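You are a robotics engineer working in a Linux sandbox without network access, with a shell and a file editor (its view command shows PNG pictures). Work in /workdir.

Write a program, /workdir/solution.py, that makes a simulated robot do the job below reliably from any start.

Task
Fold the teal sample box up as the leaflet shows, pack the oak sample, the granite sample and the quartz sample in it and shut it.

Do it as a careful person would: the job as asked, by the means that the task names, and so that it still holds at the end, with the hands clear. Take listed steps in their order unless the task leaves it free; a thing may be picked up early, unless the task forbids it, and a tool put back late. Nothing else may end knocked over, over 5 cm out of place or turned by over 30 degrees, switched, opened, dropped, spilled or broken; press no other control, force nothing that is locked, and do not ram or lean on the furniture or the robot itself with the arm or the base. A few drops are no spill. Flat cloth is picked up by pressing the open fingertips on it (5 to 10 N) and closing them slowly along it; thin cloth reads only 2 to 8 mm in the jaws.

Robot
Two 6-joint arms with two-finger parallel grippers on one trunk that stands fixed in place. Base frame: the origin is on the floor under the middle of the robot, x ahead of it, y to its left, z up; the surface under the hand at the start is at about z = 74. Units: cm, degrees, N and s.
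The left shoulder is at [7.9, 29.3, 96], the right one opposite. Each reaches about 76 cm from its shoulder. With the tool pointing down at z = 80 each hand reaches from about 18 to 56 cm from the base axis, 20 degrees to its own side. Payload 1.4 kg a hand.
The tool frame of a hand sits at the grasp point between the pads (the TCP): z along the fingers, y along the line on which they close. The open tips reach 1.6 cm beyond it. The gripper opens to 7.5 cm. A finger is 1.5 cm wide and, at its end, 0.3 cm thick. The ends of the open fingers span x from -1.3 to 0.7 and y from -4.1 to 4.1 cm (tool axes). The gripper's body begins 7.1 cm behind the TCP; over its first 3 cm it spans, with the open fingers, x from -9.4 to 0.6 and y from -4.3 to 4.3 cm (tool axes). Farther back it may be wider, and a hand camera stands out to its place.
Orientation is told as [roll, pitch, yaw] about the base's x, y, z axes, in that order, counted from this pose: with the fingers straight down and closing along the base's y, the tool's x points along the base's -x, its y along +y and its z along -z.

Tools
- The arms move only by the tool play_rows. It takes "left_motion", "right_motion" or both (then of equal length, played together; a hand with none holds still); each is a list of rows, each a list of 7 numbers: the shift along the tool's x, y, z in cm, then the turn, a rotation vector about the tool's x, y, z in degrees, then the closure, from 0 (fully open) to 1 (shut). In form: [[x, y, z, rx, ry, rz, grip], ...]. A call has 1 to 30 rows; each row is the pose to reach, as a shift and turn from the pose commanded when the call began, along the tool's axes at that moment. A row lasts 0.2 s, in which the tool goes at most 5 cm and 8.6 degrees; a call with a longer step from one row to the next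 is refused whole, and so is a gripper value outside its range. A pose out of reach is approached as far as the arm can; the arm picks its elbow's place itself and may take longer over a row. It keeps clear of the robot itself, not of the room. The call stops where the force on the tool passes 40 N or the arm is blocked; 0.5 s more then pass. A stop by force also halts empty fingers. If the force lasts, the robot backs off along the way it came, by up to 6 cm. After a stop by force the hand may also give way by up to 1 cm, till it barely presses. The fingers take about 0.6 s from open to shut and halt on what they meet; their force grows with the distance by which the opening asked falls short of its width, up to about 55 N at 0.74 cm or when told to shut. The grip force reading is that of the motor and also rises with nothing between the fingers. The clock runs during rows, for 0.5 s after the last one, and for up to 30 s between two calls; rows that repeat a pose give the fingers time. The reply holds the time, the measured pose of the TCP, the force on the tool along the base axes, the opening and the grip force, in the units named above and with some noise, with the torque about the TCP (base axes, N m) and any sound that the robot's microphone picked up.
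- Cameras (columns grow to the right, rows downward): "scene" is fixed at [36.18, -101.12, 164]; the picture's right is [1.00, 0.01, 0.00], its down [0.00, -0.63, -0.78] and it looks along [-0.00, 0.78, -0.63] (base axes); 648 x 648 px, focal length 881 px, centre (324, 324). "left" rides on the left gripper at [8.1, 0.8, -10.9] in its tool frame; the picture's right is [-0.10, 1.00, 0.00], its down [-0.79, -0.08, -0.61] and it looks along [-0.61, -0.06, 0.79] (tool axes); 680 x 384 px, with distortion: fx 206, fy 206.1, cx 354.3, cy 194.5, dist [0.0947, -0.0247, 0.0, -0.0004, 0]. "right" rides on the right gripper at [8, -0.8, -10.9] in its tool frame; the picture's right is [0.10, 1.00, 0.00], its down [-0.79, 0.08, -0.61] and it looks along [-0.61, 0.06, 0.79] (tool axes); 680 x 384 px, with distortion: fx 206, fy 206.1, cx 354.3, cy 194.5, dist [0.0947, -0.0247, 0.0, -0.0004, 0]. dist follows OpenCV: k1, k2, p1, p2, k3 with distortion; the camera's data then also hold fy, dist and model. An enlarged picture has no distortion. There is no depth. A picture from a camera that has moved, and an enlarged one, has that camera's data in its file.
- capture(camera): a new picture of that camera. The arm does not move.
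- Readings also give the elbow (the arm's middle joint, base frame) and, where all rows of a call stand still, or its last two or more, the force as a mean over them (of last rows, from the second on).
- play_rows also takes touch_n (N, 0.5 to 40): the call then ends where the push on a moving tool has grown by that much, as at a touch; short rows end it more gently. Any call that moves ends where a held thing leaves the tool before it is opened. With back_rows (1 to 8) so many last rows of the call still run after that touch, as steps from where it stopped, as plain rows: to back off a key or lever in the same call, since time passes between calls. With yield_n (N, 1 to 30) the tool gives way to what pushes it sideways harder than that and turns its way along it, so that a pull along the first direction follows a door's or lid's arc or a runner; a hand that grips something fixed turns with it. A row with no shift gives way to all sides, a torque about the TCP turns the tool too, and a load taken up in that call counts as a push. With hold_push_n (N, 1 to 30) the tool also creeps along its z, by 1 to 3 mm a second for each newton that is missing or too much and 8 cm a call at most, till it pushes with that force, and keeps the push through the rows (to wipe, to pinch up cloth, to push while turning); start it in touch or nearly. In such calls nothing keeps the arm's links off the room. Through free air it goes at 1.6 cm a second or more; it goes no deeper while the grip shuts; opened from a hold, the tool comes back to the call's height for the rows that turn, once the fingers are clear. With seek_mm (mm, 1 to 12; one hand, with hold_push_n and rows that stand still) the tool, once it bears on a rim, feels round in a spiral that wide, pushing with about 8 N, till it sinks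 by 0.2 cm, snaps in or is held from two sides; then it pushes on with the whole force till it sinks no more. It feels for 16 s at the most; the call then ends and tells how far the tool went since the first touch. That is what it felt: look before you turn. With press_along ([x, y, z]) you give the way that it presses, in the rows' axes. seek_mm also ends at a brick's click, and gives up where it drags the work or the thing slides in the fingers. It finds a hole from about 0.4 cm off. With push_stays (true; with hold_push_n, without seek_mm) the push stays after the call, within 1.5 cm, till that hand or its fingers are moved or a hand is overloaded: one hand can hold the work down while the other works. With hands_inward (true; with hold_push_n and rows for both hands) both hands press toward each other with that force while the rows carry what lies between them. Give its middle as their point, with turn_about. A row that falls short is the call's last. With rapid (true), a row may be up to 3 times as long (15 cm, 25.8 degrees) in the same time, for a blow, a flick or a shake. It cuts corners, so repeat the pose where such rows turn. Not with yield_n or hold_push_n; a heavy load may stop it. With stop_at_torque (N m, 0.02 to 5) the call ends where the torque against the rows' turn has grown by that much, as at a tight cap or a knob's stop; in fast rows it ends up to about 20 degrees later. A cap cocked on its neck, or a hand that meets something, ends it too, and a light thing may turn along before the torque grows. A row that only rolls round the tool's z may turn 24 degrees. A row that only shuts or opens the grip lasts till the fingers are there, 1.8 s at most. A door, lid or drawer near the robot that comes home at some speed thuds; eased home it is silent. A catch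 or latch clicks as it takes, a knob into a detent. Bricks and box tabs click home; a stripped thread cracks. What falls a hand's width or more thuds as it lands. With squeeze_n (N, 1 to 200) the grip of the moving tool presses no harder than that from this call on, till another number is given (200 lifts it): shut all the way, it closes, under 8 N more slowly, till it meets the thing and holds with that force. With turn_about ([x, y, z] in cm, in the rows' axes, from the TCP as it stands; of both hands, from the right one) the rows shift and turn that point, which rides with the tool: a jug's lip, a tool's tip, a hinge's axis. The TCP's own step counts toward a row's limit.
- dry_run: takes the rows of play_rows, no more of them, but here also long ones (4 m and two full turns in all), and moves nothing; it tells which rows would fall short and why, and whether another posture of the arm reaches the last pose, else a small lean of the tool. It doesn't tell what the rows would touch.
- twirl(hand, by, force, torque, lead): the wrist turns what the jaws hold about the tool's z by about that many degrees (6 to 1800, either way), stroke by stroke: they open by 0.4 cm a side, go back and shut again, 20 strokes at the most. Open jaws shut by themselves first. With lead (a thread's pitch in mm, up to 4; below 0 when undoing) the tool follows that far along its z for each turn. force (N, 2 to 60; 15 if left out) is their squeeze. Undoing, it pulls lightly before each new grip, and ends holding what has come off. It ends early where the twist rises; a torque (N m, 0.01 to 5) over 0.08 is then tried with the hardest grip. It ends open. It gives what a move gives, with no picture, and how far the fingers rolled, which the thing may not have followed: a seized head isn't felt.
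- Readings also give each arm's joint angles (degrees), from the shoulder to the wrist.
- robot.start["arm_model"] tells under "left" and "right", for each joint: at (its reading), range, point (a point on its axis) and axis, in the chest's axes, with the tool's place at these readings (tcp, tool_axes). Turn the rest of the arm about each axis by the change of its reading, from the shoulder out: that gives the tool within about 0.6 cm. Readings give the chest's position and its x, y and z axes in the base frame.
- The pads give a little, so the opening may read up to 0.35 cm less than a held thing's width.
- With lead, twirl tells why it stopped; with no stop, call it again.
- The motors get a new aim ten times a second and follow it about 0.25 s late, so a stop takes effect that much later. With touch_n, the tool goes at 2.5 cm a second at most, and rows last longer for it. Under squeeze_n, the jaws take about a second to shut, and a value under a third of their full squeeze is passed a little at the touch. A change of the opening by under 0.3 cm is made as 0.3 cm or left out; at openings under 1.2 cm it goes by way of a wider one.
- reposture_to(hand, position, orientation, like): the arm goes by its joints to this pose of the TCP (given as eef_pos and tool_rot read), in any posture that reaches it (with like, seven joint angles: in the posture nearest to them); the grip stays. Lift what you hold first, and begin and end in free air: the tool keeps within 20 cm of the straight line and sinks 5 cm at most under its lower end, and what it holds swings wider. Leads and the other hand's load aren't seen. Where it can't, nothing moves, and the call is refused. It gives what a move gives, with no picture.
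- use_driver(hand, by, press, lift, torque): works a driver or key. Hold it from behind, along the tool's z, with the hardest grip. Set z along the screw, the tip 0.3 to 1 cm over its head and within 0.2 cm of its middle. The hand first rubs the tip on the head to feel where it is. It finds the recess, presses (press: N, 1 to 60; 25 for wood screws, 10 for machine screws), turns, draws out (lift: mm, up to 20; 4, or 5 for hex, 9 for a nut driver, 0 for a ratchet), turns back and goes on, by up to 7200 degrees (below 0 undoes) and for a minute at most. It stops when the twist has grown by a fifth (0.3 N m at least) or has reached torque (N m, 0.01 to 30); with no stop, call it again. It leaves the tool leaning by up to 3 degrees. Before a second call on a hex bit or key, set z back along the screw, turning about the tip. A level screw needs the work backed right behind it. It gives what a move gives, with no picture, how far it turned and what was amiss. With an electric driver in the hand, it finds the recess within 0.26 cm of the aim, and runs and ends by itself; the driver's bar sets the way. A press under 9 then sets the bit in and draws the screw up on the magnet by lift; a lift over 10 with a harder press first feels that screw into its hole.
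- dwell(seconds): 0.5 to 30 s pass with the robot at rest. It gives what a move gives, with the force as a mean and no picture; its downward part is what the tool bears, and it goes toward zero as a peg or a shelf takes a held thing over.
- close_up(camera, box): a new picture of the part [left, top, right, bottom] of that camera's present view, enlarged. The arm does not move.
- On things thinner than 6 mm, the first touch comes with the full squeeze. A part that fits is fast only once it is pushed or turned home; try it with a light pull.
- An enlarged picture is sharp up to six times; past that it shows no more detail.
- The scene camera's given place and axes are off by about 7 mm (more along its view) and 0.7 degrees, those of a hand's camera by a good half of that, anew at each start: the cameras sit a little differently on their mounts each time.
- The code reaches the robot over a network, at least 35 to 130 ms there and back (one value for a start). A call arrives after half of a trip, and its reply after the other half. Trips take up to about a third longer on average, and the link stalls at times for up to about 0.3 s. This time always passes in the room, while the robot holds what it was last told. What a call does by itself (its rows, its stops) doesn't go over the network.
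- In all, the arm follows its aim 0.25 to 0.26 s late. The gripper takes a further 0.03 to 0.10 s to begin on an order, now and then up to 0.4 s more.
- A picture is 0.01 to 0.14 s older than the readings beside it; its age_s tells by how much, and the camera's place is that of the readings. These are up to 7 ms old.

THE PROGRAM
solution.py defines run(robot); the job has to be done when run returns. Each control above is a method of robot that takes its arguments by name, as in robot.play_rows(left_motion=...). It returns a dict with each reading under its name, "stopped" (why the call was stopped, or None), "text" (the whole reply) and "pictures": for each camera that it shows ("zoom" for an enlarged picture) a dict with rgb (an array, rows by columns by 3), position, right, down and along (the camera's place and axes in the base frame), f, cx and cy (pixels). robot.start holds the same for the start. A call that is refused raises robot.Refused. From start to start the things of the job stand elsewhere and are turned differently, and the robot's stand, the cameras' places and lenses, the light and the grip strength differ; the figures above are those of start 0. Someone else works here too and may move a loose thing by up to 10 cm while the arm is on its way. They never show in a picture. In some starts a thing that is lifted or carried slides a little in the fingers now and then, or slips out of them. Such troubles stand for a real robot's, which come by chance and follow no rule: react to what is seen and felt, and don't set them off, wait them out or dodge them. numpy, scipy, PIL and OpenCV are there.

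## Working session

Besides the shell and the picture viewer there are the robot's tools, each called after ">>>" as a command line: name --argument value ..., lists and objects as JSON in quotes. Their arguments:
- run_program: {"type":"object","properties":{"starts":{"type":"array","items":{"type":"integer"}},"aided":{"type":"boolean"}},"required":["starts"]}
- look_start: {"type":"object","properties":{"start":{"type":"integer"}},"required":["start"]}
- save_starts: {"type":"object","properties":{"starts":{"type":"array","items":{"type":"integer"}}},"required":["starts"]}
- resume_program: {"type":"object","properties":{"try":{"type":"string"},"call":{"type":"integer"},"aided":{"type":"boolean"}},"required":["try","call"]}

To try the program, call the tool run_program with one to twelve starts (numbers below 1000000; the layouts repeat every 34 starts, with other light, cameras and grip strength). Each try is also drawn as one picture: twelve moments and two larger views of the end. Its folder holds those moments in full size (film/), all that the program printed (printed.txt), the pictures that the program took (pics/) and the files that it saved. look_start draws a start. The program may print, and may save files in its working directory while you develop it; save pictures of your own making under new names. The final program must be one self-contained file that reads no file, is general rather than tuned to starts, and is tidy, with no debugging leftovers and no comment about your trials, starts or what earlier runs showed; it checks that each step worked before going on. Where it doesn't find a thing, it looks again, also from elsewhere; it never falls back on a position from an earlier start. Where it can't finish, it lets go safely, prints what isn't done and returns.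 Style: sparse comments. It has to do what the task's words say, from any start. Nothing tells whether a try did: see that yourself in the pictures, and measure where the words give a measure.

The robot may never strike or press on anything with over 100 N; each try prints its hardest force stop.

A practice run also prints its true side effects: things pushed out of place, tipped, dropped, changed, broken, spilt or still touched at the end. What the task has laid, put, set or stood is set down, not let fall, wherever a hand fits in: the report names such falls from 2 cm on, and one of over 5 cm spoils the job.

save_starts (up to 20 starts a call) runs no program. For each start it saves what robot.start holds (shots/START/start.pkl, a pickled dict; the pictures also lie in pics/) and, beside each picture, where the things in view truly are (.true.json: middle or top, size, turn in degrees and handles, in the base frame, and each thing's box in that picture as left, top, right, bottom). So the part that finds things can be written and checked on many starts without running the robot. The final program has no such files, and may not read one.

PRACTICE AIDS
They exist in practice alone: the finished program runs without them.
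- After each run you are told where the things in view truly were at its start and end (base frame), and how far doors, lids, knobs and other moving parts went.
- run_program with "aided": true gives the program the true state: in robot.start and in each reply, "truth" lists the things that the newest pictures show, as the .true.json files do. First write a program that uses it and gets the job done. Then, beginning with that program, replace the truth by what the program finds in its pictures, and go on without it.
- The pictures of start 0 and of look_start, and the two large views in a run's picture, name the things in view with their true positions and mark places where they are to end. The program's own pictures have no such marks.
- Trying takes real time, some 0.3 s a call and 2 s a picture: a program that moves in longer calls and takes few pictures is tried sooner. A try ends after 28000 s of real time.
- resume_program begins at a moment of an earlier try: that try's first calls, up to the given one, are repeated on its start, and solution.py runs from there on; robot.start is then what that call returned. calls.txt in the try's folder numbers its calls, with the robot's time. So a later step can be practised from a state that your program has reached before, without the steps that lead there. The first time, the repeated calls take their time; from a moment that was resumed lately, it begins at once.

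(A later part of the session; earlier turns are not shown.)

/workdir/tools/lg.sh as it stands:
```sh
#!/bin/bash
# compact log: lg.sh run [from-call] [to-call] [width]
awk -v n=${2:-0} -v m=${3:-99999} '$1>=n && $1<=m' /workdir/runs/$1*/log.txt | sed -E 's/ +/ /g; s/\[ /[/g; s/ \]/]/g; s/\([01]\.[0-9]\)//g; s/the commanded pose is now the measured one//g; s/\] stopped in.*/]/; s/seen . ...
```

>>> resume_program --try "094_start132" --call 440 --aided true

```text
start 132: the program ran to its end; ended at 785 s after 65 calls; force stops 1, the hardest at 70 N; side effects: none; picture: runs/098_start132/film.png
truly, at the start (base frame, cm): teal sample box middle [50.4, 7.5, 74.1], turned 14.0 degrees; oak sample middle [38.5, 47.4, 75.0], turned -53.0 degrees; teal sample box inside top [50.4, 7.7, 74.3], turned 14.0 degrees; granite sample middle [36.9, -26.4, 75.0], turned -96.0 degrees; quartz sample middle [66.6, -29.9, 75.0], turned -113.0 degrees; teal sample box left back ear middle [36.1, 14.8, 74.1], turned to 0.0 degrees (shut 90.0, open 0.0); teal sample box left lid wing middle [34.6, 25.3, 74.1], turned to 0.0 degrees (shut 90.0, open 0.0); teal sample box left side middle [38.7, 4.6, 74.1], turned to 0.0 degrees (shut 90.0, open 0.0); teal sample box back wall middle [47.8, 17.8, 74.1], turned to -0.0 degrees (shut 90.0, open 0.0); teal sample box lid middle [45.4, 27.6, 74.1], turned to 0.0 degrees (shut 90.0, open 0.0); teal sample box left front ear middle [41.3, -5.8, 74.1], turned to -0.0 degrees (shut 90.0, open 0.0); teal sample box lid flap middle [43.0, 37.0, 74.1], turned to 0.0 degrees (shut 90.0, open 0.0); teal sample box right lid wing middle [56.1, 30.6, 74.1], turned to 0.0 degrees (shut 90.0, open 0.0); teal sample box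 right back ear middle [59.6, 20.7, 74.1], turned to 0.0 degrees (shut 90.0, open 0.0); teal sample box front wall middle [53.0, -2.8, 74.1], turned to -0.0 degrees (shut 90.0, open 0.0); teal sample box wall top middle [53.7, -5.5, 74.1], turned to -0.0 degrees (shut 90.0, open 0.0)
truly, at the end (base frame, cm): teal sample box middle [39.9, 1.6, 74.2], turned -10.0 degrees; oak sample middle [38.5, 47.4, 75.0], turned -53.0 degrees; teal sample box inside top [39.9, 1.7, 74.3], turned -10.0 degrees; granite sample middle [36.5, -47.9, 75.0], turned 91.0 degrees; quartz sample middle [66.6, -29.9, 75.0], turned -113.0 degrees; teal sample box left lid wing middle [32.7, 24.2, 74.2], turned to 0.0 degrees (shut 90.0, open 0.0); teal sample box left back ear middle [31.2, 13.6, 76.6], turned to -23.4 degrees (shut 90.0, open 0.0); teal sample box lid flap middle [45.2, 31.5, 74.2], turned to 0.0 degrees (shut 90.0, open 0.0); teal sample box lid middle [43.5, 22.0, 74.1], turned to 0.0 degrees (shut 90.0, open 0.0); teal sample box wall top middle [37.9, -9.5, 78.4], turned to 32.6 degrees (shut 90.0, open 0.0); teal sample box inner wall middle [38.3, -7.2, 79.2], turned to 83.5 degrees (shut 90.0, open 0.0); teal sample box front wall middle [38.2, -8.0, 76.1], turned to 52.3 degrees (shut 90.0, open 0.0); teal sample box back wall middle [41.8, 12.0, 74.2], turned to -0.0 degrees (shut 90.0, open 0.0); teal sample box left front ear middle [32.0, -5.0, 76.5], turned to 89.7 degrees (shut 90.0, open 0.0); teal sample box right front ear middle [45.1, -7.4, 76.6], turned to 89.1 degrees (shut 90.0, open 0.0); teal sample box left side middle [30.5, 3.2, 76.6], turned to 91.9 degrees (shut 90.0, open 0.0)
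truly, parts that move: teal sample box left back ear turns from 90 (shut) to 0 (open) degrees: 0 at the start, -23.4 to 0 on the way, -23.4 at the end; teal sample box left lid wing turns from 90 (shut) to 0 (open) degrees: 0 at the start, 0 to 0 on the way, 0 at the end; teal sample box left side turns from 90 (shut) to 0 (open) degrees: 0 at the start, 0 to 91.9 on the way, 91.9 at the end; teal sample box back wall turns from 90 (shut) to 0 (open) degrees: -0 at the start, -0.4 to -0 on the way, -0 at the end; teal sample box lid turns from 90 (shut) to 0 (open) degrees: 0 at the start, 0 to 0.1 on the way, 0 at the end; teal sample box left front ear turns from 90 (shut) to 0 (open) degrees: -0 at the start, -0 to 90.2 on the way, 89.7 at the end; teal sample box lid flap turns from 90 (shut) to 0 (open) degrees: 0 at the start, 0 to 0 on the way, 0 at the end; teal sample box right lid wing turns from 90 (shut) to 0 (open) degrees: 0 at the start, 0 to 0.1 on the way, 0.1 at the end
094_start132/c440 690.2 690.2
ro-
```

```bash
cd /workdir; cat job.py dev.py
```

```text
from packing import *

# ---- The job

STARTED = 11


class Job(Packer):
    def carry_out(self, move):
        try:
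            next(move, None)
        except Trouble as trouble:
            self.log('trouble:', trouble)  #dev
            self.let_go()
        self.survey()
        if self.lost:
            self.find_samples(self.lost)
            self.lost = []

    def let_go(self):
        for arm in sorted(self.arms, key=lambda arm: arm is self.holder):
            if not arm.at(arm.parked) and not arm.at(arm.aside):
                self.release(arm, 5, 0 if arm.width > .15 else None)

    def fits(self, poses, outline):
        """Whether the box lies safely on the table, clear of the robot and the leaflet."""
        points = placed(outline, poses)
        return (points[..., 0].mean(-1) > self.edge + 4) & (points[..., 0].min(-1) > 10) & (self.leaflet_gap(points) > .8)

    def stations(self, handy):
        """Poses for the box, those like the handy one first. That one is meant for a box with its lid to the left."""
        x, y, yaw = handy
        if cosd(self.box.pose[2]) < 0:
            y, yaw = -y, 180 - yaw
        offsets = grid(np.arange(-12, 14, 1.5), np.arange(-24, 25, 3), np.arange(-60, 61, 7.5))
        poses = [x, y, self.box.pose[2] + wrap(yaw - self.box.pose[2])] + offsets[np.argsort(norm(offsets / [1, 2, 6]))]
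        return poses[self.fits(poses, self.outline)]

    def work(self, what, pending, handy):
        """Makes moves until none is pending; slides the box elsewhere when they are too tight, or keep failing, where it stands."""
        before = None
        for _ in range(24):
            moves = pending(self.box)
            if not moves:
                return
            if before != (before := [(move.func, move.keywords.get('name')) for move in moves]):
                enough, visited, failed, tries = .5, [], [], 0
                for arm in self.arms:
                    arm.tried = []
            plans = [move(self.box) for move in moves]
            margins = [next(plan) for plan in plans]
            self.log(what, [(move.func.__name__, move.keywords.get('name')) for move in moves], np.array(margins))  #dev
            plan, stay = plans[np.argmax(margins)], max(margins) > enough
            if stay and tries > 1 + len(failed):
                failed, tries = failed + [self.box.pose], 0
                promise, pose = self.station(moves, handy, visited, failed)
                stay = promise < min(.5, max(margins) - .2)
            elif not stay:
                promise, pose = self.station(moves, handy, visited, [])
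                enough = max(min(.5, promise - .3) - .1 * len(visited), -.3)
                stay = max(margins) > enough
            if stay:
                tries += plan.__name__ != 'drag'
                self.carry_out(plan)
            elif pose is None:
                raise Trouble(f'{what}: no place was found for it')
            else:
                visited, tries = visited + [pose], 0
                self.bring_box(pose)
        if pending(self.box):
            raise Trouble(what)

    def station(self, moves, handy, visited, failed):
        """The margin that the best untried pose of the box promises, and that pose."""
        found = []
        for pose in self.stations(handy)[:500]:
            if any(np.allclose(pose, old) for old in visited) or any(norm((pose - old) / [2.5, 4, 10]) < 1 for old in failed):
                continue
            margins = np.array([next(move(self.box.moved(pose))) for move in moves])
            if found or margins.max() > -.1:
                found.append((min(margins.max(), 1.2) + .3 * (margins > .7).sum() - .02 * len(found), margins.max(), pose))
            if len(found) > (5 if any(f[0] > 1.3 for f in found) else 60):
                break
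        self.log('station', *max(found, key=lambda f: f[0], default=[]), len(found))  #dev
        return max(found, key=lambda f: f[0], default=(0, -1, None))[1:]

    def way_to(self, goal):
        """The next pose on the way to the goal, and a panel to slide the box by."""
        box, outline = self.box, self.outline
        names = [name for name in SIDES + ['inner wall', 'flap'] if name in SIDES or box.angle['front wall'] < 10]
        for raised in (True, False):
            for share, back in ((1, 0), (.6, 0), (.5, 3), (.3, 0), (.5, 6), (0, 4)):
                pose = box.pose + share * (goal - box.pose) - [back, 0, 0]
                if self.leaflet_gap(placed(outline, np.linspace(box.pose, pose, 6)[1:])).min() < 0:
                    continue
                options = []
                for name in names:
                    if (box.angle[name] > STARTED) == raised:
                        margin = next(self.slide(box if raised else box.folded({name: 20}), name, pose))
                        options.append((min(margin, 1 if raised else next(self.crease(box, name)), 1) + box.angle[name] / 900, name))
                if options and max(options)[0] > .1:
                    return pose, max(options)[1]
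        return None, None

    def bring_box(self, goal):
        for _ in range(10):
            pose, name = self.way_to(goal)
            if name is None:
                return
            path = placed(self.outline, np.r_[np.linspace(self.box.pose, pose, 6), [goal]])
            in_way = [sample for sample, at in self.loose.items() if sample_gap(at, path[1:-1]).min() < 1 or sample_gap(at, path[-1]) < 3]
            self.log('bring', pose, name, in_way)  #dev
            if in_way:
                self.put_aside(in_way[0], path.reshape(-1, 3))
                continue
            move = self.slide(self.box, name, pose) if self.box.angle[name] > STARTED else self.crease(self.box, name)
            next(move)
            self.carry_out(move)
            if norm((self.box.pose - goal) / [1, 1.5, 4]) < 1.5:
                return

    def put_aside(self, name, taken):
        places, around = self.places, placed(rectangle(7, 4.5, 0), self.places)
        others = np.concatenate([taken] + self.others(name))
        gaps = np.array([sample_gap(place, others) for place in places])
        free = (gaps > 5) & (self.leaflet_gap(around) > 3) & (around[..., 0].min(-1) > self.edge)
        cost = (norm(places[:, :2] - self.loose[name][:2]) / 40 - np.minimum(gaps, 16) / 6 - np.minimum(np.abs(places[:, 1]), 48) / 15
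                - np.minimum(places[:, 0], 30) / 4)[free]
        chosen = np.argsort(cost)[:150]
        if not len(chosen) or next(move := self.fetch(self.box, name, places[free][chosen], cost[chosen])) < 0:
            raise Trouble(f'the {name} sample is in the way')
        self.carry_out(move)
        self.log('aside', name, self.loose[name])  #dev

    def bends(self, names, least, top, dwell=.5):
        def pending(box):
            return [partial(self.tuck_ear, name=name, top=top, dwell=dwell) if kind(name) == 'ear' else
                    partial(self.sweep, name=name, top=top, dwell=dwell) if box.angle[name] > STARTED else partial(self.crease, name=name)
                    for name in names if box.angle[name] < least]
        return pending

    def front_wall(self, box):
        if box.angle['front wall'] > 80 and box.angle['wall top'] > 45:
            return [partial(self.latch)] if not self.pressed else [] if self.clicked else [partial(self.roll)]
        if box.angle['front wall'] < STARTED and (ears := self.bends(FRONT_EARS, 84, 155)(box)):
            return ears
        if box.angle['inner wall'] < STARTED and box.angle['front wall'] < STARTED:
            return [partial(self.crease, name='inner wall')]
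        leaning = [name for name in SIDES if box.angle[name] < 89.5 and name not in self.squared]
        return [partial(self.square, name=name) for name in leaning] or [partial(self.roll)]

    def square(self, box, name):
        """Sets a side upright, so that its ear lies low enough for the front wall to roll over it."""
        move = self.slide(box, name, angle=93)
        yield next(move)
        next(move, None)
        self.squared.add(name)

    def fold(self):
        self.work('raising the sides', self.bends(SIDES, 88.5, 160, 4), (39, 0, 22))
        self.mark('sides')  #dev
        self.work('turning the front ears in', self.bends(FRONT_EARS, 84, 155), (38, 0, 0))
        self.mark('ears')  #dev
        self.work('rolling the front wall', self.front_wall, (39, 2, 10))
        self.mark('wall')  #dev
        self.work('turning the back ears in', self.bends(BACK_EARS, 84, 155), (38, 0, -5))
        self.work('raising the wings', self.bends(WINGS, 86, 160), (35, -8, -18))
        self.work('raising the flap', self.bends(['flap'], 62, 128), (35, -8, -18))
        self.work('turning the back ears in again', self.bends(BACK_EARS, 85, 155), (38, 0, -5))
        self.mark('folded')  #dev

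    def packing(self, box):
        slots = in_room(box, SLOTS)
        for name, pose in list(self.loose.items()):
            for i, slot in enumerate(slots):
                if name in self.laid and (apart(slot, pose) < [2, .9, 10]).all():
                    self.packed[name] = i
                    del self.loose[name]
        free = [i for i in range(len(slots)) if i not in self.packed.values()]
        return [partial(self.pack, name=name, slots=[0] if 0 in free else free) for name in SAMPLES if name in self.loose][:1]

    def pack(self, box, name, slots):
        return self.fetch(box, name, in_room(box, SLOTS[slots]))

    def closing(self, box):
        slope = box.angle['back wall'] + box.angle['lid']
        if slope > 174:
            return []
        return [partial(self.shut if box.point('lid', 0, 28.35)[2] > TABLE + 2.2 else self.lift_lid)]

    def finish(self):
        self.fold()
        self.find_samples(SAMPLES)
        self.work('packing the samples', self.packing, (38, -2, -5))
        self.mark('packed')  #dev
        for _ in range(3):
            self.work('shutting the lid', self.closing, (38, -2, -5))
            self.take(self.robot.dwell(seconds=20))
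            self.stirred, self.likely = [LID], LID[-3:]
            self.survey()
            if not self.closing(self.box):
                return
        raise Trouble('the lid does not stay shut')


def run(robot):
    job = Job(robot)
    try:
        job.study()
        job.finish()
        print('The box is folded, packed and shut.')
    except (Trouble, robot.Refused) as trouble:
        print('Not done:', trouble)
        with suppress(Trouble, robot.Refused):
            job.let_go()
            job.park()
"""dev: Job with logging, truth comparison and checkpoints"""
from rig import *
from job import *
import traceback,os
SHORT=lambda n:''.join(w[0] for w in n.split())
class Dev(Job):
    slow=0
    def __init__(s,robot,resume=None,n=None):
        s.f=open('log.txt','w');s.saved=False
        if resume:
            m,start,state,truth=pickle.load(open(resume,'rb'))
            if start is None:start,state['scene']=pickle.load(open(os.path.dirname(resume)+'/start.pkl','rb'))
            tap=Tap(robot);tap.start=start;tap.n=n or m;tap.truth={**truth,**tap.truth}
            s.squared=set();s.laid=set();s.likely=[];s.lever={};s.clicked=s.pressed=False;s.holder=None;s.__dict__.update(state);s.robot=tap;s.reply=robot.start
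            for a in s.arms:a.tried=[]
        else:super().__init__(Tap(robot))
        s.robot.out=s.log;s.story=[]
    def log(s,*a):
        t=' '.join(('%.1f'%x if isinstance(x,(float,np.floating)) else str(x)) for x in a);t=t.replace('np.float64','').replace('array','')
        print(s.robot.n,t,file=s.f,flush=True)
        if t.startswith('trouble'):s.story.append('['+t[9:]+']')
    def picture(s,arm,window):
        v=super().picture(arm,window);s.robot.shots.append((s.robot.n,arm and arm.name,arm and arm.width,arm and (arm.order.copy(),arm.force.copy())));pickle.dump(s.robot.shots,open('shots.pkl','wb'));return v
    def tell(s,arm,tag,*more):
        s.log('   ',tag,arm.name[0],'tip',arm.tip(),'rpy',to_rpy(arm.forward(arm.now)[1]).round(0),'F',arm.force,'w %.2f'%arm.width,*more)
    def truly(s,keys=None):
        if 'teal sample box' not in s.robot.truth:return ''
        t=s.robot.true_box();return 'TRUE %s '%t.pose+' '.join('%s %.0f'%(SHORT(k),t.angle[k]) for k in keys or HINGES if abs(t.angle[k])>2)
    def seen(s,box,shares):
        s.log('  seen %.2f'%shares['all'],box.pose,' '.join('%s %.0f(%.1f)'%(SHORT(k),v,shares[k]) for k,v in box.angle.items() if abs(v)>3),s.truly())
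    def peek(s,name='front wall',half=13):
        H=s.box.crease(name)[0];s.look(None,H+grid((-half,half),(-half,half),(0,5)));s.log('      ',s.truly())
    def carry_out(s,move):
        L=move.gi_frame.f_locals;op=move.__name__;name=L.get('name') or '';n=s.robot.n;s.log('>',op,name)
        super().carry_out(move);s.save('c%d'%s.robot.n)
        s.story.append('(%.0f,%.0f,%.0f)'%tuple(s.box.pose) if op=='slide' else '%s-%s%s'%(op[:2],SHORT(name),'=%.0f'%s.box.angle[name] if name in HINGES else ''))
    def save(s,tag):
        if not s.saved:pickle.dump(({**s.robot.start},s.scene),open('start.pkl','wb'));s.saved=True
        pickle.dump((s.robot.n,None,{k:v for k,v in s.__dict__.items() if k not in('robot','f','reply','views','story','scene','saved')},s.robot.truth),open(tag+'.pkl','wb'))
    def mark(s,tag):
        s.save(tag);s.log('CHECKPOINT',tag);s.story.append('<%s@%d>'%(tag,s.robot.n))
    def guard(s,f):
        try:f()
        except Trouble as t:s.story.append('FAILED: %s'%t)
        except Exception:traceback.print_exc()
        print(' '.join(s.story))
def pick(robot,cands):
    """the checkpoint, of 'run/cN' strings, whose clock fits robot.start"""
    def clock(c):
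        run,n=c.split('/c');return float([l for l in open(f'/workdir/runs/{run}/calls.txt') if l.split()[0]==n][0].split()[1])
    c=min(cands,key=lambda c:abs(clock(c)-robot.start['clock']));print(c,clock(c),robot.start['clock'])
    return f'/workdir/runs/{c}.pkl'
```

```bash
cd /workdir; bash tools/lg.sh 097 0 9999 200; echo; bash tools/lg.sh 098 0 9999 200; cat runs/098_start132/printed.txt | tail -5
```

```text
410 hold l tip [41.2 6.6 74.] rpy [-7. 12. 29.] F [-0.8 -0.1 13.8] w 0.00 [41.2 6.4 74.3]
416 raised r tip [38.7 -11.7 78.] rpy [36. -13. -18.] F [0.1 -0.4 0.4] w 0.00 [0.2 0.3 -0.3]
417 TRUE [40.8 2.4 -9.] ls 92 rs 92 lfe 90 rfe 93 lbe -23 rbe -41 fw 40 iw 23
419 way r tip [38.5 -9.9 78.6] rpy [37. -12. -17.] F [0.4 -0.2 -0.7] w 0.00 10 [-0.3 -0.2 0.2]
420 TRUE [40.8 2.4 -9.] ls 92 rs 92 lfe 90 rfe 93 lbe -23 rbe -41 fw 45 iw 23
421 way r tip [38.6 -9.6 78.8] rpy [37. -12. -17.] F [0.9 -2.2 -1.2] w 2.99 11 [-0.4 -0.1 0.2]
422 TRUE [40.8 2.4 -9.] ls 92 rs 92 lfe 90 rfe 93 lbe -23 rbe -41 fw 63 iw 23
423 way r tip [38.8 -8.1 79.3] rpy [37. -12. -17.] F [-0.3 -1.3 -0.4] w 3.97 12 [-0.3 -0.1 0.2]
424 TRUE [40.8 2.4 -9.] ls 92 rs 92 lfe 90 rfe 93 lbe -23 rbe -41 fw 80 iw 23
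425 way r tip [39. -6.4 79.7] rpy [37. -12. -17.] F [-2.5 -4.2 0.6] w 3.95 13 [-0.1 0.3 0.3]
426 TRUE [40.8 2.4 -9.] ls 92 rs 92 lfe 91 rfe 93 lbe -23 rbe -41 fw 91 wt 6 iw 29
427 way r tip [38.9 -5.8 79.2] rpy [36. -12. -17.] F [-2.3 -6.7 7.1] w 3.96 14 [0.3 0.3 0.4]
428 TRUE [40.8 2.4 -9.] ls 92 rs 92 lfe 108 rfe 108 lbe -23 rbe -41 fw 91 wt 16 iw 44
429 way r tip [39.1 -5.2 78.] rpy [36. -11. -17.] F [-0.6 -3.9 8.5] w 3.71 15 [0.3 -0. 0.3]
430 TRUE [40.8 2.4 -9.] ls 92 rs 92 lfe 108 rfe 108 lbe -23 rbe -41 fw 91 wt 58 iw 44
431 way r tip [39.2 -4.7 77.6] rpy [27. -13. -15.] F [-2.1 -2.6 10.1] w 3.44 16 [-0.2 0.4 0.3]
432 TRUE [40.8 2.4 -9.] ls 92 rs 92 lfe 107 rfe 107 lbe -23 rbe -41 fw 91 wt 68 iw 44
433 way r tip [39.4 -4.3 77.8] rpy [15. -13. -12.] F [-2.6 -3.1 13.4] w 2.91 17 [-0.5 1.3 0.2]
434 TRUE [40.8 2.4 -9.] ls 92 rs 92 lfe 105 rfe 104 lbe -23 rbe -41 fw 91 wt 64 iw 54
435 !! ['stopped in row 3 (right hand): the held thing left the tool; ']
436 way r tip [39.4 -4.5 75.6] rpy [1. -15. -9.] F [0.7 0.8 3.] w 2.74 18 [-0.2 0.2 0.1]
437 TRUE [40.8 2.3 -9.] ls 92 rs 92 lfe 90 rfe 90 lbe -23 rbe -41 fw 89 wt 96 iw 57
437 rolled r tip [39.4 -4.5 75.6] rpy [1. -15. -9.] F [0.7 0.8 3.] w 2.74 [-0.1 0.2 0.2]
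438 TRUE [40.8 2.3 -9.] ls 92 rs 92 lfe 90 rfe 90 lbe -23 rbe -41 fw 89 wt 96 iw 57
439 low r tip [39.4 -4.5 75.6] rpy [1. -15. -9.] F [-0.1 0. 3.1] w 2.75 [-0.1 0.2 0.2]
440 TRUE [40.8 2.3 -9.] ls 92 rs 92 lfe 90 rfe 90 lbe -23 rbe -41 fw 89 wt 96 iw 56
441 pinch r tip [39.3 -4.9 75.8] rpy [1. -15. -9.] F [0.2 -2.4 3.2] w 1.37
442 TRUE [40.8 2.4 -9.] ls 92 rs 92 lfe 90 rfe 90 lbe -23 rbe -41 fw 90 wt 73 iw 98
446 low r tip [39.5 -4.7 75.3] rpy [0. -15. -9.] F [-1.3 -1.3 2.8] w 2.68 [0. 0. -0.]
447 TRUE [40.8 2.1 -8.] ls 92 rs 92 lfe 90 rfe 90 lbe -23 rbe -41 fw 88 wt 79 iw 78
448 pinch r tip [39.4 -5.4 75.4] rpy [-1. -15. -9.] F [1.2 0.5 1.] w 0.85
449 TRUE [40.8 2.3 -9.] ls 92 rs 92 lfe 90 rfe 90 lbe -23 rbe -41 fw 90 wt 69 iw 111
450 eased r tip [39.4 -5.4 75.4] rpy [-1. -15. -9.] F [0.9 0.8 0.8] w 0.85 40.7
451 eased r tip [39.4 -5.4 75.4] rpy [-1. -15. -9.] F [1.1 0.9 1.] w 0.85 40.4
453 eased r tip [39.4 -5.4 75.4] rpy [-1. -15. -9.] F [0.6 0. 0.6] w 1.00 8.0
454 seated r tip [39. -5.7 74.2] rpy [-1. -15. -8.] F [1.6 0.8 16.7] w 1.03 None
455 TRUE [40.8 2.3 -9.] ls 92 rs 92 lfe 90 rfe 90 lbe -23 rbe -41 fw 90 wt 69 iw 109
471 seen TRUE [40.8 2.3 -9.] ls 92 rs 92 lfe 90 rfe 90 lbe -23 rbe -41 fw 90 wt 70 iw 109

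448 hold l tip [41.1 6.7 73.9] rpy [0. 14. 60.] F [-0.2 -0.5 19.2] w 0.00 [41.1 6.4 74.3]
454 rolled r tip [39.5 -4.5 75.1] rpy [1. -0. -9.] F [-1.7 -0.4 1.4] w 2.68 [0. 0.3 -0.3]
455 TRUE [40.9 3. -10.] ls 92 rs 92 lfe 90 rfe 90 lbe -23 rbe -41 fw 90 wt 43 iw 120
457 low r tip [39.5 -4.5 75.1] rpy [1. 0. -9.] F [-1. 0.3 1.1] w 2.68 [0.1 0.2 -0.2]
458 TRUE [40.9 3. -10.] ls 92 rs 92 lfe 90 rfe 90 lbe -23 rbe -41 fw 89 wt 43 iw 119
459 pinch r tip [39.6 -4.7 75.1] rpy [0. -0. -9.] F [2. 3.4 0.9] w 0.83
460 TRUE [40.9 3. -10.] ls 92 rs 92 lfe 90 rfe 90 lbe -23 rbe -41 fw 91 wt 56 iw 123
461 eased r tip [39.6 -4.7 75.1] rpy [1. -0. -9.] F [1.1 1.8 0.2] w 0.88 16.9
462 eased r tip [39.6 -4.7 75.1] rpy [1. -0. -9.] F [0.6 1.5 0.1] w 0.93 8.5
463 seated r tip [39.5 -4.8 74.] rpy [0. -1. -9.] F [-0.7 0. 19.6] w 0.93 None
464 TRUE [40.9 3. -10.] ls 92 rs 92 lfe 90 rfe 90 lbe -23 rbe -41 fw 90 wt 59 iw 120
466 pitched r tip [37.2 -4.3 75.9] rpy [2. 22. -8.] F [1.9 0.1 -1.3] w 0.92 [1.8 0.3 1.] 20.3
467 TRUE [40.8 3. -10.] ls 92 rs 92 lfe 90 rfe 90 lbe -23 rbe -41 fw 91 wt 55 iw 123
468 palm r tip [36.7 -4.6 75.3] rpy [0. 23. -9.] F [1.8 0.3 27.4] w 0.85 [1.3 0. 0.1]
469 TRUE [40.8 3. -10.] ls 92 rs 92 lfe 90 rfe 90 lbe -23 rbe -41 fw 91 wt 58 iw 122
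470 !! ['stopped in row 1 (right hand): the force on the tool passed its limit at 70 N (the readings are from after the stop); ']
470 jaws r tip [37. -4.1 75.6] rpy [2. 23. -9.] F [2.4 1.2 30.2] w 1.47 0.8 200 [1.7 0.3 0.4] 0.7
471 TRUE [40.8 2.9 -10.] ls 92 rs 91 lfe 90 rfe 90 lbe -23 rbe -41 fw 90 wt 55 iw 117
472 jaws r tip [37. -4.3 75.6] rpy [1. 23. -9.] F [2.6 1.4 2.7] w 0.83 1 200 [1.6 0.2 0.4] 54.0
473 TRUE [40.8 2.9 -10.] ls 92 rs 91 lfe 90 rfe 90 lbe -23 rbe -41 fw 91 wt 57 iw 122
474 jaws r tip [36.9 -4.3 75.6] rpy [1. 23. -9.] F [3.1 1.6 2.] w 0.87 1 15 [1.6 0.2 0.4] 19.3
475 TRUE [40.8 2.9 -10.] ls 92 rs 91 lfe 90 rfe 90 lbe -23 rbe -41 fw 91 wt 58 iw 121
476 jaws r tip [36.9 -4.3 75.6] rpy [1. 23. -9.] F [3.1 1.4 2.8] w 0.92 1 8 [1.6 0.2 0.4] 8.2
477 TRUE [40.8 2.9 -10.] ls 92 rs 91 lfe 90 rfe 90 lbe -23 rbe -41 fw 90 wt 58 iw 121
478 jaws r tip [36.9 -4.3 75.6] rpy [1. 23. -8.] F [2.7 0.9 2.5] w 1.07 0.8 8 [1.6 0.2 0.5] 5.5
479 TRUE [40.7 2.8 -10.] ls 92 rs 91 lfe 90 rfe 90 lbe -23 rbe -41 fw 90 wt 54 iw 122
480 jaws r tip [36.9 -4.3 75.6] rpy [1. 23. -8.] F [2.9 1. 2.4] w 1.07 1 8 [1.6 0.2 0.5] 5.5
481 TRUE [40.7 2.8 -10.] ls 92 rs 91 lfe 90 rfe 90 lbe -23 rbe -41 fw 90 wt 54 iw 122
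482 jaws r tip [36.9 -4.4 75.6] rpy [1. 23. -9.] F [0.6 -0.2 3.] w 2.26 0.7 200 [1.6 0.1 0.5] 0.0
483 TRUE [40.7 2.8 -10.] ls 92 rs 91 lfe 90 rfe 90 lbe -23 rbe -41 fw 90 wt 51 iw 118
484 jaws r tip [36.9 -4.4 75.6] rpy [1. 23. -9.] F [2.5 1.9 3.3] w 0.82 1 200 [1.6 0.1 0.4] 55.7
485 TRUE [40.7 2.9 -10.] ls 92 rs 91 lfe 90 rfe 90 lbe -23 rbe -41 fw 91 wt 56 iw 123
486 jaws r tip [36.9 -4.3 75.6] rpy [1. 23. -9.] F [1. 0.1 1.] w 1.05 0.8 8 [1.6 0.2 0.5] 6.5
487 TRUE [40.7 2.9 -10.] ls 92 rs 91 lfe 90 rfe 90 lbe -23 rbe -41 fw 91 wt 54 iw 122
488 jaws r tip [36.9 -4.3 75.6] rpy [1. 23. -9.] F [1.6 0.5 1.3] w 1.05 1 8 [1.6 0.2 0.5] 6.4
489 TRUE [40.7 2.9 -10.] ls 92 rs 91 lfe 90 rfe 90 lbe -23 rbe -41 fw 90 wt 54 iw 122
505 seen TRUE [39.9 1.6 -10.] ls 92 rs 91 lfe 90 rfe 89 lbe -23 rbe -41 fw 52 wt 33 iw 84
094_start132/c440 690.2 690.2
ro-
```

```bash
cd /workdir; cat tools/lg.sh; for f in runs/09[0-6]_*/log.txt runs/08[5-9]_*/log.txt; do echo "== $f"; grep -A1 -E " (rolled r|rolled l|pinch|seated|latch) " $f | grep -v '^--' | grep -E "pinch|seated|latch|TRUE" | sed -E 's/rpy[^F]*//; s/TRUE.*(fw .*)/   \1/' | grep -v "TRUE" | head -14 | cut -c1-110; done 2>/dev/null | head -230
```

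```text
#!/bin/bash
# compact log: lg.sh run [from-call] [to-call] [width]
awk -v n=${2:-0} -v m=${3:-99999} '$1>=n && $1<=m' /workdir/runs/$1*/log.txt | sed -E 's/ +/ /g; s/\[ /[/g; s/ \]/]/g; s/\([01]\.[0-9]\)//g; s/the commanded pose is now the measured one//g; s/\] stopped in.*/]/; s/seen .* TRUE/seen TRUE/; s/out of reach, approached as far as the arm can//' | grep -v "CHECKPOINT\|confirm\| > " | cut -c1-${4:-200}
== runs/090_start119/log.txt
664           fw 88 wt 92 iw 61
669     pinch l tip [36.8  4.5 75.3] F [ 0.7 -0.2  1.6] w 0.86
670           fw 90 wt 70 iw 110
673     seated l tip [36.5  4.9 74.1] F [ 1.  -0.9 17.2] w 0.92 click, click
674           fw 90 wt 80 iw 100
687 > latch 
699     latch l tip [36.7  4.4 79. ] F [ 0.6  0.2 12.2] w 0.00 [37.   4.2 79.5] None
700           fw 90 wt 81 iw 98
701     latch l tip [36.7  4.4 78.9] F [ 0.5  0.1 19.3] w 0.00 [37.   4.2 79.5] None
702           fw 90 wt 89 iw 90
703     latch l tip [36.5  4.6 78.7] F [-0.2  0.2 26.3] w 0.00 [37.   4.2 79.5] None
704           fw 90 wt 90 iw 90
== runs/090_start120/log.txt
387           fw 89 wt 97 iw 62
394     pinch r tip [39.9 -7.9 75.1] F [0.5 0.1 1.6] w 0.83
395           fw 90 wt 69 iw 111
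398     seated r tip [39.3 -8.1 74. ] F [ 1.4  0.8 16.8] w 0.94 click, click
399           fw 90 wt 80 iw 100
412 > latch 
422     latch r tip [40.6 -8.  78.9] F [ 0.1 -0.1 12.4] w 0.00 [40.7 -7.6 79.5] None
423           fw 90 wt 80 iw 99
424     latch r tip [40.5 -8.  78.7] F [-0.6  0.5 18.3] w 0.00 [40.7 -7.6 79.5] None
425           fw 89 wt 90 iw 89
426     latch r tip [40.3 -8.2 78.4] F [-0.5  0.5 25.1] w 0.00 [40.7 -7.6 79.5] None
427           fw 90 wt 92 iw 87
531   seen 0.85 [37.3 -0.6  2.9] ls 90(1.0) rs 91(0.9) lfe 92(0.0) rfe 103(0.1) lbe 96(1.0) rbe 96(0.8) fw 88(
608   seen 0.84 [ 34.9 -11.1 -26.8] ls 90(1.0) rs 92(1.0) lfe 91(0.1) rfe 103(0.1) lbe 96(0.9) rbe 96(0.8) fw 
== runs/090_start132/log.txt
602           fw 89 wt 97 iw 60
609     pinch r tip [39.4 -3.8 75.1] F [-0.3 -0.   1.6] w 0.85
610           fw 90 wt 70 iw 110
613     seated r tip [38.8 -4.4 74.1] F [ 1.4  0.6 18. ] w 0.93 click, click
614           fw 90 wt 80 iw 100
627 > latch 
638     latch r tip [39.9 -3.7 79. ] F [ 1.2  0.4 13. ] w 0.00 [40.  -3.5 79.5] None
639           fw 90 wt 81 iw 98
640     latch r tip [39.9 -3.8 78.8] F [ 0.2  0.8 18.8] w 0.00 [40.  -3.5 79.5] None
641           fw 89 wt 91 iw 88
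642     latch r tip [39.7 -4.  78.6] F [ 0.1  0.3 26.8] w 0.00 [40.  -3.5 79.5] None
643           fw 90 wt 92 iw 87
== runs/090_start133/log.txt
570           fw 89 wt 97 iw 58
577     pinch r tip [38.8 -3.9 75.2] F [-0.3  0.   2.4] w 0.84
578           fw 90 wt 70 iw 110
581     seated r tip [38.  -4.2 73.9] F [ 2.6  1.8 15.3] w 0.93 click, click
582           fw 90 wt 80 iw 100
595 > latch 
603     latch r tip [39.1 -3.9 78.8] F [ 0.1  0.5 12. ] w 0.00 [39.3 -3.7 79.5] None
604           fw 90 wt 80 iw 99
605     latch r tip [39.1 -4.  78.6] F [-0.   0.8 16.8] w 0.00 [39.3 -3.7 79.5] None
606           fw 89 wt 88 iw 92
607     latch r tip [38.9 -4.2 78.4] F [-0.   1.1 24.9] w 0.00 [39.3 -3.7 79.5] None
608           fw 90 wt 92 iw 87
691   seen 0.79 [39.5  3.8 -0.5] ls 90(0.9) rs 93(1.0) lfe 90(0.0) rfe 95(0.0) lbe 94(1.0) rbe 85(0.6) fw 92(0
780   seen 0.81 [33.4 -8.  -9.1] ls 90(0.8) rs 93(1.0) lfe 90(0.0) rfe 96(0.0) lbe 95(1.0) rbe 85(0.7) fw 94(0
== runs/091_start2/log.txt
== runs/092_start3/log.txt
== runs/093_start4/log.txt
== runs/094_start102/log.txt
327           fw 89 wt 97 iw 60
334     pinch r tip [37.3 -9.1 75.1] F [ 0.2  0.  -0.2] w 0.84
335           fw 90 wt 69 iw 111
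338     seated r tip [36.7 -9.4 74.3] F [ 1.4  0.3 17.7] w 0.94 click, click
339           fw 90 wt 80 iw 100
352 > latch 
361     latch r tip [37.7 -9.  79. ] F [ 0.1  0.1 11.1] w 0.00 [37.8 -8.8 79.5] None
362           fw 90 wt 80 iw 99
363     latch r tip [37.6 -9.1 78.9] F [-0.7  0.1 18.7] w 0.00 [37.8 -8.8 79.5] None
364           fw 89 wt 90 iw 89
365     latch r tip [37.4 -9.2 78.7] F [-0.1  0.4 25. ] w 0.00 [37.8 -8.8 79.5] None
366           fw 90 wt 92 iw 87
469   seen 0.82 [35.3 -3.5 -2.9] ls 91(0.6) rs 92(1.0) lfe 88(0.5) rfe 92(0.5) lbe 94(0.7) rbe 94(0.8) fw 90(0
526   seen 0.77 [35.7 -3.3 -4.5] ls 91(0.6) rs 92(0.9) lfe 88(0.5) rfe 92(0.3) lbe 94(0.8) rbe 95(0.7) fw 89(0
== runs/094_start112/log.txt
405           fw 88 wt 92 iw 61
409     pinch l tip [39.6  7.9 75.3] F [ 0.7 -0.2  2.6] w 0.84
410           fw 90 wt 70 iw 110
413     seated l tip [39.3  8.2 74.1] F [ 1.2 -0.8 16.6] w 0.93 click, click
414           fw 90 wt 80 iw 100
427 > latch 
436     latch l tip [39.7  8.2 79. ] F [-0.4 -0.  11.8] w 0.00 [40.   7.9 79.5] None
437           fw 90 wt 80 iw 99
438     latch l tip [39.6  8.2 78.8] F [ 0.  -0.7 19.3] w 0.00 [40.   7.9 79.5] None
439           fw 90 wt 90 iw 89
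440     latch l tip [39.3  8.5 78.6] F [-0.4 -0.2 25.4] w 0.00 [40.   7.9 79.5] None
441           fw 90 wt 92 iw 88
542   seen 0.79 [ 37.7   3.2 185.1] ls 93(0.8) rs 90(0.7) lfe 91(0.1) rfe 93(0.1) lbe 96(0.6) rbe 96(1.0) fw 8
669   seen 0.78 [ 35.   11.4 206.5] ls 92(0.9) rs 90(0.8) lfe 88(0.0) rfe 92(0.5) lbe 96(0.6) rbe 96(0.8) fw 9
== runs/094_start118/log.txt
476           fw 89 wt 96 iw 56
480     pinch r tip [36.3 -6.  75.4] F [1.5 0.9 2.4] w 0.84
481           fw 90 wt 68 iw 112
484     seated r tip [35.9 -6.2 74.1] F [ 0.6  1.  14.5] w 0.92 click, click
485           fw 90 wt 81 iw 100
498 > latch 
512     latch r tip [36.5 -6.  78.9] F [-0.1  1.1 10.7] w 0.00 [36.6 -5.6 79.5] None
513           fw 90 wt 80 iw 99
514     latch r tip [36.3 -6.  78.8] F [-0.3  1.6 17. ] w 0.00 [36.6 -5.6 79.5] None
515           fw 90 wt 84 iw 95
516     latch r tip [36.  -6.1 78.5] F [ 0.2  0.7 23. ] w 0.00 [36.6 -5.6 79.5] None
517           fw 90 wt 92 iw 87
747   seen 0.85 [35.4 -3.6  5. ] ls 90(0.9) rs 93(1.0) lfe 83(0.7) rfe 101(0.1) lbe 96(1.0) rbe 94(0.8) fw 89(
807   seen 0.88 [41.3 -2.3 17.1] ls 93(0.9) rs 94(0.9) lfe 85(1.0) rfe 102(0.2) lbe 96(1.0) rbe 93(0.8) fw 88(
== runs/094_start119/log.txt
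585           fw 89 wt 97 iw 59
592     pinch l tip [38.  17.2 75.2] F [ 0.6 -0.2  0.5] w 0.86
593           fw 90 wt 71 iw 110
596     seated l tip [37.7 17.5 74.2] F [ 1.7 -0.6 15.6] w 0.92 click, click
597           fw 90 wt 81 iw 100
610 > latch 
617     latch l tip [38.6 17.  79. ] F [ 0.6 -0.3 12.5] w 0.00 [38.6 16.7 79.5] None
618           fw 90 wt 81 iw 98
619     latch l tip [38.5 17.  78.9] F [ 0.2 -0.8 17.8] w 0.00 [38.6 16.7 79.5] None
620           fw 89 wt 90 iw 89
621     latch l tip [38.3 17.1 78.7] F [ 0.2  0.2 25.8] w 0.00 [38.6 16.7 79.5] None
622           fw 90 wt 92 iw 87
939   seen 0.67 [ 31.    8.4 173.2] ls 93(0.9) rs 89(0.3) lfe 105(0.1) rfe 86(0.8) lbe 96(0.7) rbe 94(0.7) fw 
1014   seen 0.68 [ 35.    8.6 184. ] ls 92(0.9) rs 90(0.8) lfe 107(0.1) rfe 85(0.5) lbe 95(0.6) rbe 94(1.0) fw
== runs/094_start132/log.txt
416           fw 90 wt 12 iw 139
420     pinch r tip [39.  -5.3 75.3] F [0.5 0.1 1.6] w 0.83
421           fw 91 wt 55 iw 124
426     seated r tip [38.8 -5.5 74.9] F [ 0.3  0.9 21.2] w 0.85 None
427           fw 91 wt 58 iw 121
454           fw 82 wt 7 iw 121
500           fw 83 wt 6 iw 122
527           fw 82 wt 6 iw 122
553           fw 83 wt 6 iw 123
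600           fw 89 wt 32 iw 121
607     pinch r tip [40.9 -4.9 74.8] F [1.7 2.1 0.2] w 0.83
608           fw 91 wt 56 iw 124
611     seated r tip [40.8 -5.  74. ] F [-1.  -0.3 21.1] w 0.92 None
612           fw 90 wt 59 iw 120
== runs/094_start133/log.txt
437           fw 89 wt 97 iw 59
444     pinch r tip [40.8 -7.1 75.1] F [0.2 0.5 1.1] w 0.84
445           fw 90 wt 70 iw 110
452     seated r tip [40.1 -7.4 74. ] F [ 1.8  1.2 15.8] w 0.93 click, click
453           fw 90 wt 80 iw 100
466 > latch 
476     latch r tip [41.1 -7.  78.9] F [-0.5  0.4 11. ] w 0.00 [41.2 -6.7 79.5] None
477           fw 90 wt 80 iw 99
478     latch r tip [41.1 -6.9 78.7] F [ 0.3  0.7 17.7] w 0.00 [41.2 -6.7 79.5] None
479           fw 89 wt 89 iw 90
480     latch r tip [40.9 -7.1 78.4] F [-0.2  0.2 24.2] w 0.00 [41.2 -6.7 79.5] None
481           fw 90 wt 92 iw 87
564   seen 0.82 [40.8  0.6  6.4] ls 90(1.0) rs 92(0.9) lfe 83(0.5) rfe 93(0.0) lbe 95(1.0) rbe 97(0.7) fw 89(0
649   seen 0.79 [33.2 -8.2 -7.3] ls 90(0.9) rs 94(0.9) lfe 85(0.2) rfe 95(0.0) lbe 95(1.0) rbe 97(0.6) fw 89(0
== runs/095_start132/log.txt
440           fw 90 wt 11 iw 140
444     pinch r tip [39.2 -5.3 75.6] F [ 0.2 -0.3  1.2] w 0.84
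445           fw 91 wt 54 iw 124
450     seated r tip [38.8 -5.5 74.2] F [ 0.7  0.2 17.8] w 0.97 None
451           fw 91 wt 56 iw 122
== runs/096_start132/log.txt
455           fw 90 wt 44 iw 120
459     pinch r tip [39.6 -4.6 75.1] F [3.4 4.1 0.8] w 0.83
460           fw 91 wt 56 iw 123
463     seated r tip [39.5 -4.7 74. ] F [ 0.3  0.6 19.9] w 0.93 None
464           fw 90 wt 59 iw 120
497           fw 90 wt 45 iw 120
502     pinch r tip [39.8 -3.7 75.1] F [3.2 4.5 0.6] w 0.83
503           fw 91 wt 56 iw 123
506     seated r tip [39.7 -3.8 74. ] F [-0.9  0.5 19.6] w 0.93 None
507           fw 90 wt 60 iw 120
== runs/085_start13/log.txt
291           fw 88 wt 92 iw 61
298     pinch r tip [37.9 -7.5 75.3] F [0.6 0.4 1.8] w 0.83
299           fw 90 wt 71 iw 110
302     seated r tip [37.5 -7.7 74.1] F [ 1.4  1.4 15.9] w 0.91 click, click
303           fw 90 wt 80 iw 100
315 > latch 
326     latch r tip [38.3 -7.7 79. ] F [-0.1  0.4 11.2] w 0.00 [38.4 -7.4 79.5] None
327           fw 90 wt 80 iw 99
328     latch r tip [38.2 -7.7 78.8] F [-0.1  1.5 16.4] w 0.00 [38.4 -7.4 79.5] None
329           fw 89 wt 86 iw 93
330     latch r tip [37.9 -7.8 78.5] F [ 0.4  0.7 23.2] w 0.00 [38.4 -7.4 79.5] None
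331           fw 89 wt 92 iw 87
467   seen 0.83 [28.7 -1.7 -2.9] ls 92(1.0) rs 93(1.0) lfe 92(0.1) rfe 96(0.0) lbe 90(1.0) rbe 96(0.5) fw 89(0
531   seen 0.80 [ 35.4  -8.2 -19.4] ls 92(0.9) rs 93(0.9) lfe 93(0.3) rfe 96(0.0) lbe 89(1.0) rbe 96(0.5) fw 9
== runs/086_start21/log.txt
304           fw 89 wt 98 iw 57
309     pinch r tip [38.1 -7.2 75.2] F [1.1 0.3 2.3] w 0.84
310           fw 90 wt 70 iw 110
313     seated r tip [37.9 -7.5 74.3] F [ 1.   0.6 19.1] w 0.92 click, click
314           fw 90 wt 81 iw 99
326 > latch 
336     latch r tip [38.5 -7.1 79.1] F [ 0.2 -0.1 12.7] w 0.00 [38.5 -6.8 79.5] None
337           fw 90 wt 81 iw 98
338     latch r tip [38.5 -7.1 79. ] F [-0.2  1.  19.8] w 0.00 [38.5 -6.8 79.5] None
339           fw 89 wt 91 iw 88
340     latch r tip [38.2 -7.3 78.7] F [-0.4 -0.1 26.8] w 0.00 [38.5 -6.8 79.5] None
341           fw 90 wt 93 iw 86
422   seen 0.88 [35.8  0.1  7.7] ls 92(1.0) rs 93(1.0) lfe 95(0.1) rfe 95(0.0) lbe 86(1.0) rbe 96(0.7) fw 88(0
525   seen 0.87 [ 34.9  -7.9 -18.5] ls 92(1.0) rs 93(1.0) lfe 94(0.1) rfe 88(0.4) lbe 85(1.0) rbe 96(0.6) fw 8
== runs/087_start36/log.txt
344           fw 88 wt 92 iw 62
351     pinch r tip [37.1 -6.5 75.2] F [1.  0.6 0.9] w 0.84
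352           fw 90 wt 69 iw 111
355     seated r tip [36.9 -6.8 74.2] F [ 1.3  0.5 17.6] w 0.94 click, click
356           fw 90 wt 81 iw 100
368 > latch 
378     latch r tip [37.7 -6.3 79.1] F [ 0.6  0.4 13.1] w 0.00 [37.7 -6.2 79.5] None
379           fw 90 wt 82 iw 97
380     latch r tip [37.7 -6.4 78.9] F [ 0.3  0.5 19.4] w 0.00 [37.7 -6.2 79.5] None
381           fw 90 wt 91 iw 88
382     latch r tip [37.4 -6.6 78.7] F [-0.4  0.  25.6] w 0.00 [37.7 -6.2 79.5] None
383           fw 90 wt 92 iw 87
== runs/087_start44/log.txt
393           fw 88 wt 92 iw 62
399     pinch l tip [39.1  7.7 75.3] F [0.4 0.3 1.6] w 0.86
400           fw 90 wt 70 iw 110
406     seated l tip [38.9  7.9 75. ] F [-0.1  0.2 22.1] w 0.86 None
407           fw 90 wt 70 iw 110
419 > latch 
427     latch l tip [39.7  7.7 79.1] F [ 0.3 -0.6 11.8] w 0.00 [39.6  7.6 79.5] None
428           fw 90 wt 70 iw 108
429     latch l tip [39.6  7.8 79. ] F [ 0.4 -0.4 19.8] w 0.00 [39.6  7.6 79.5] None
430           fw 90 wt 70 iw 108
431     latch l tip [39.3  7.9 78.7] F [-0.4  0.1 25.7] w 0.00 [39.6  7.6 79.5] None
432           fw 90 wt 70 iw 107
440 > latch 
448     latch l tip [39.6  7.5 79.2] F [ 0.6 -0.3 13.3] w 0.00 [39.6  7.5 79.5] None
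== runs/087_start51/log.txt
436           fw 89 wt 97 iw 58
440     pinch l tip [36.5  3.8 75.5] F [0.5 2.7 3. ] w 1.36
441           fw 90 wt 72 iw 100
448     pinch l tip [36.7  4.  75.1] F [ 0.5 -0.4  1.5] w 0.85
449           fw 90 wt 70 iw 110
```

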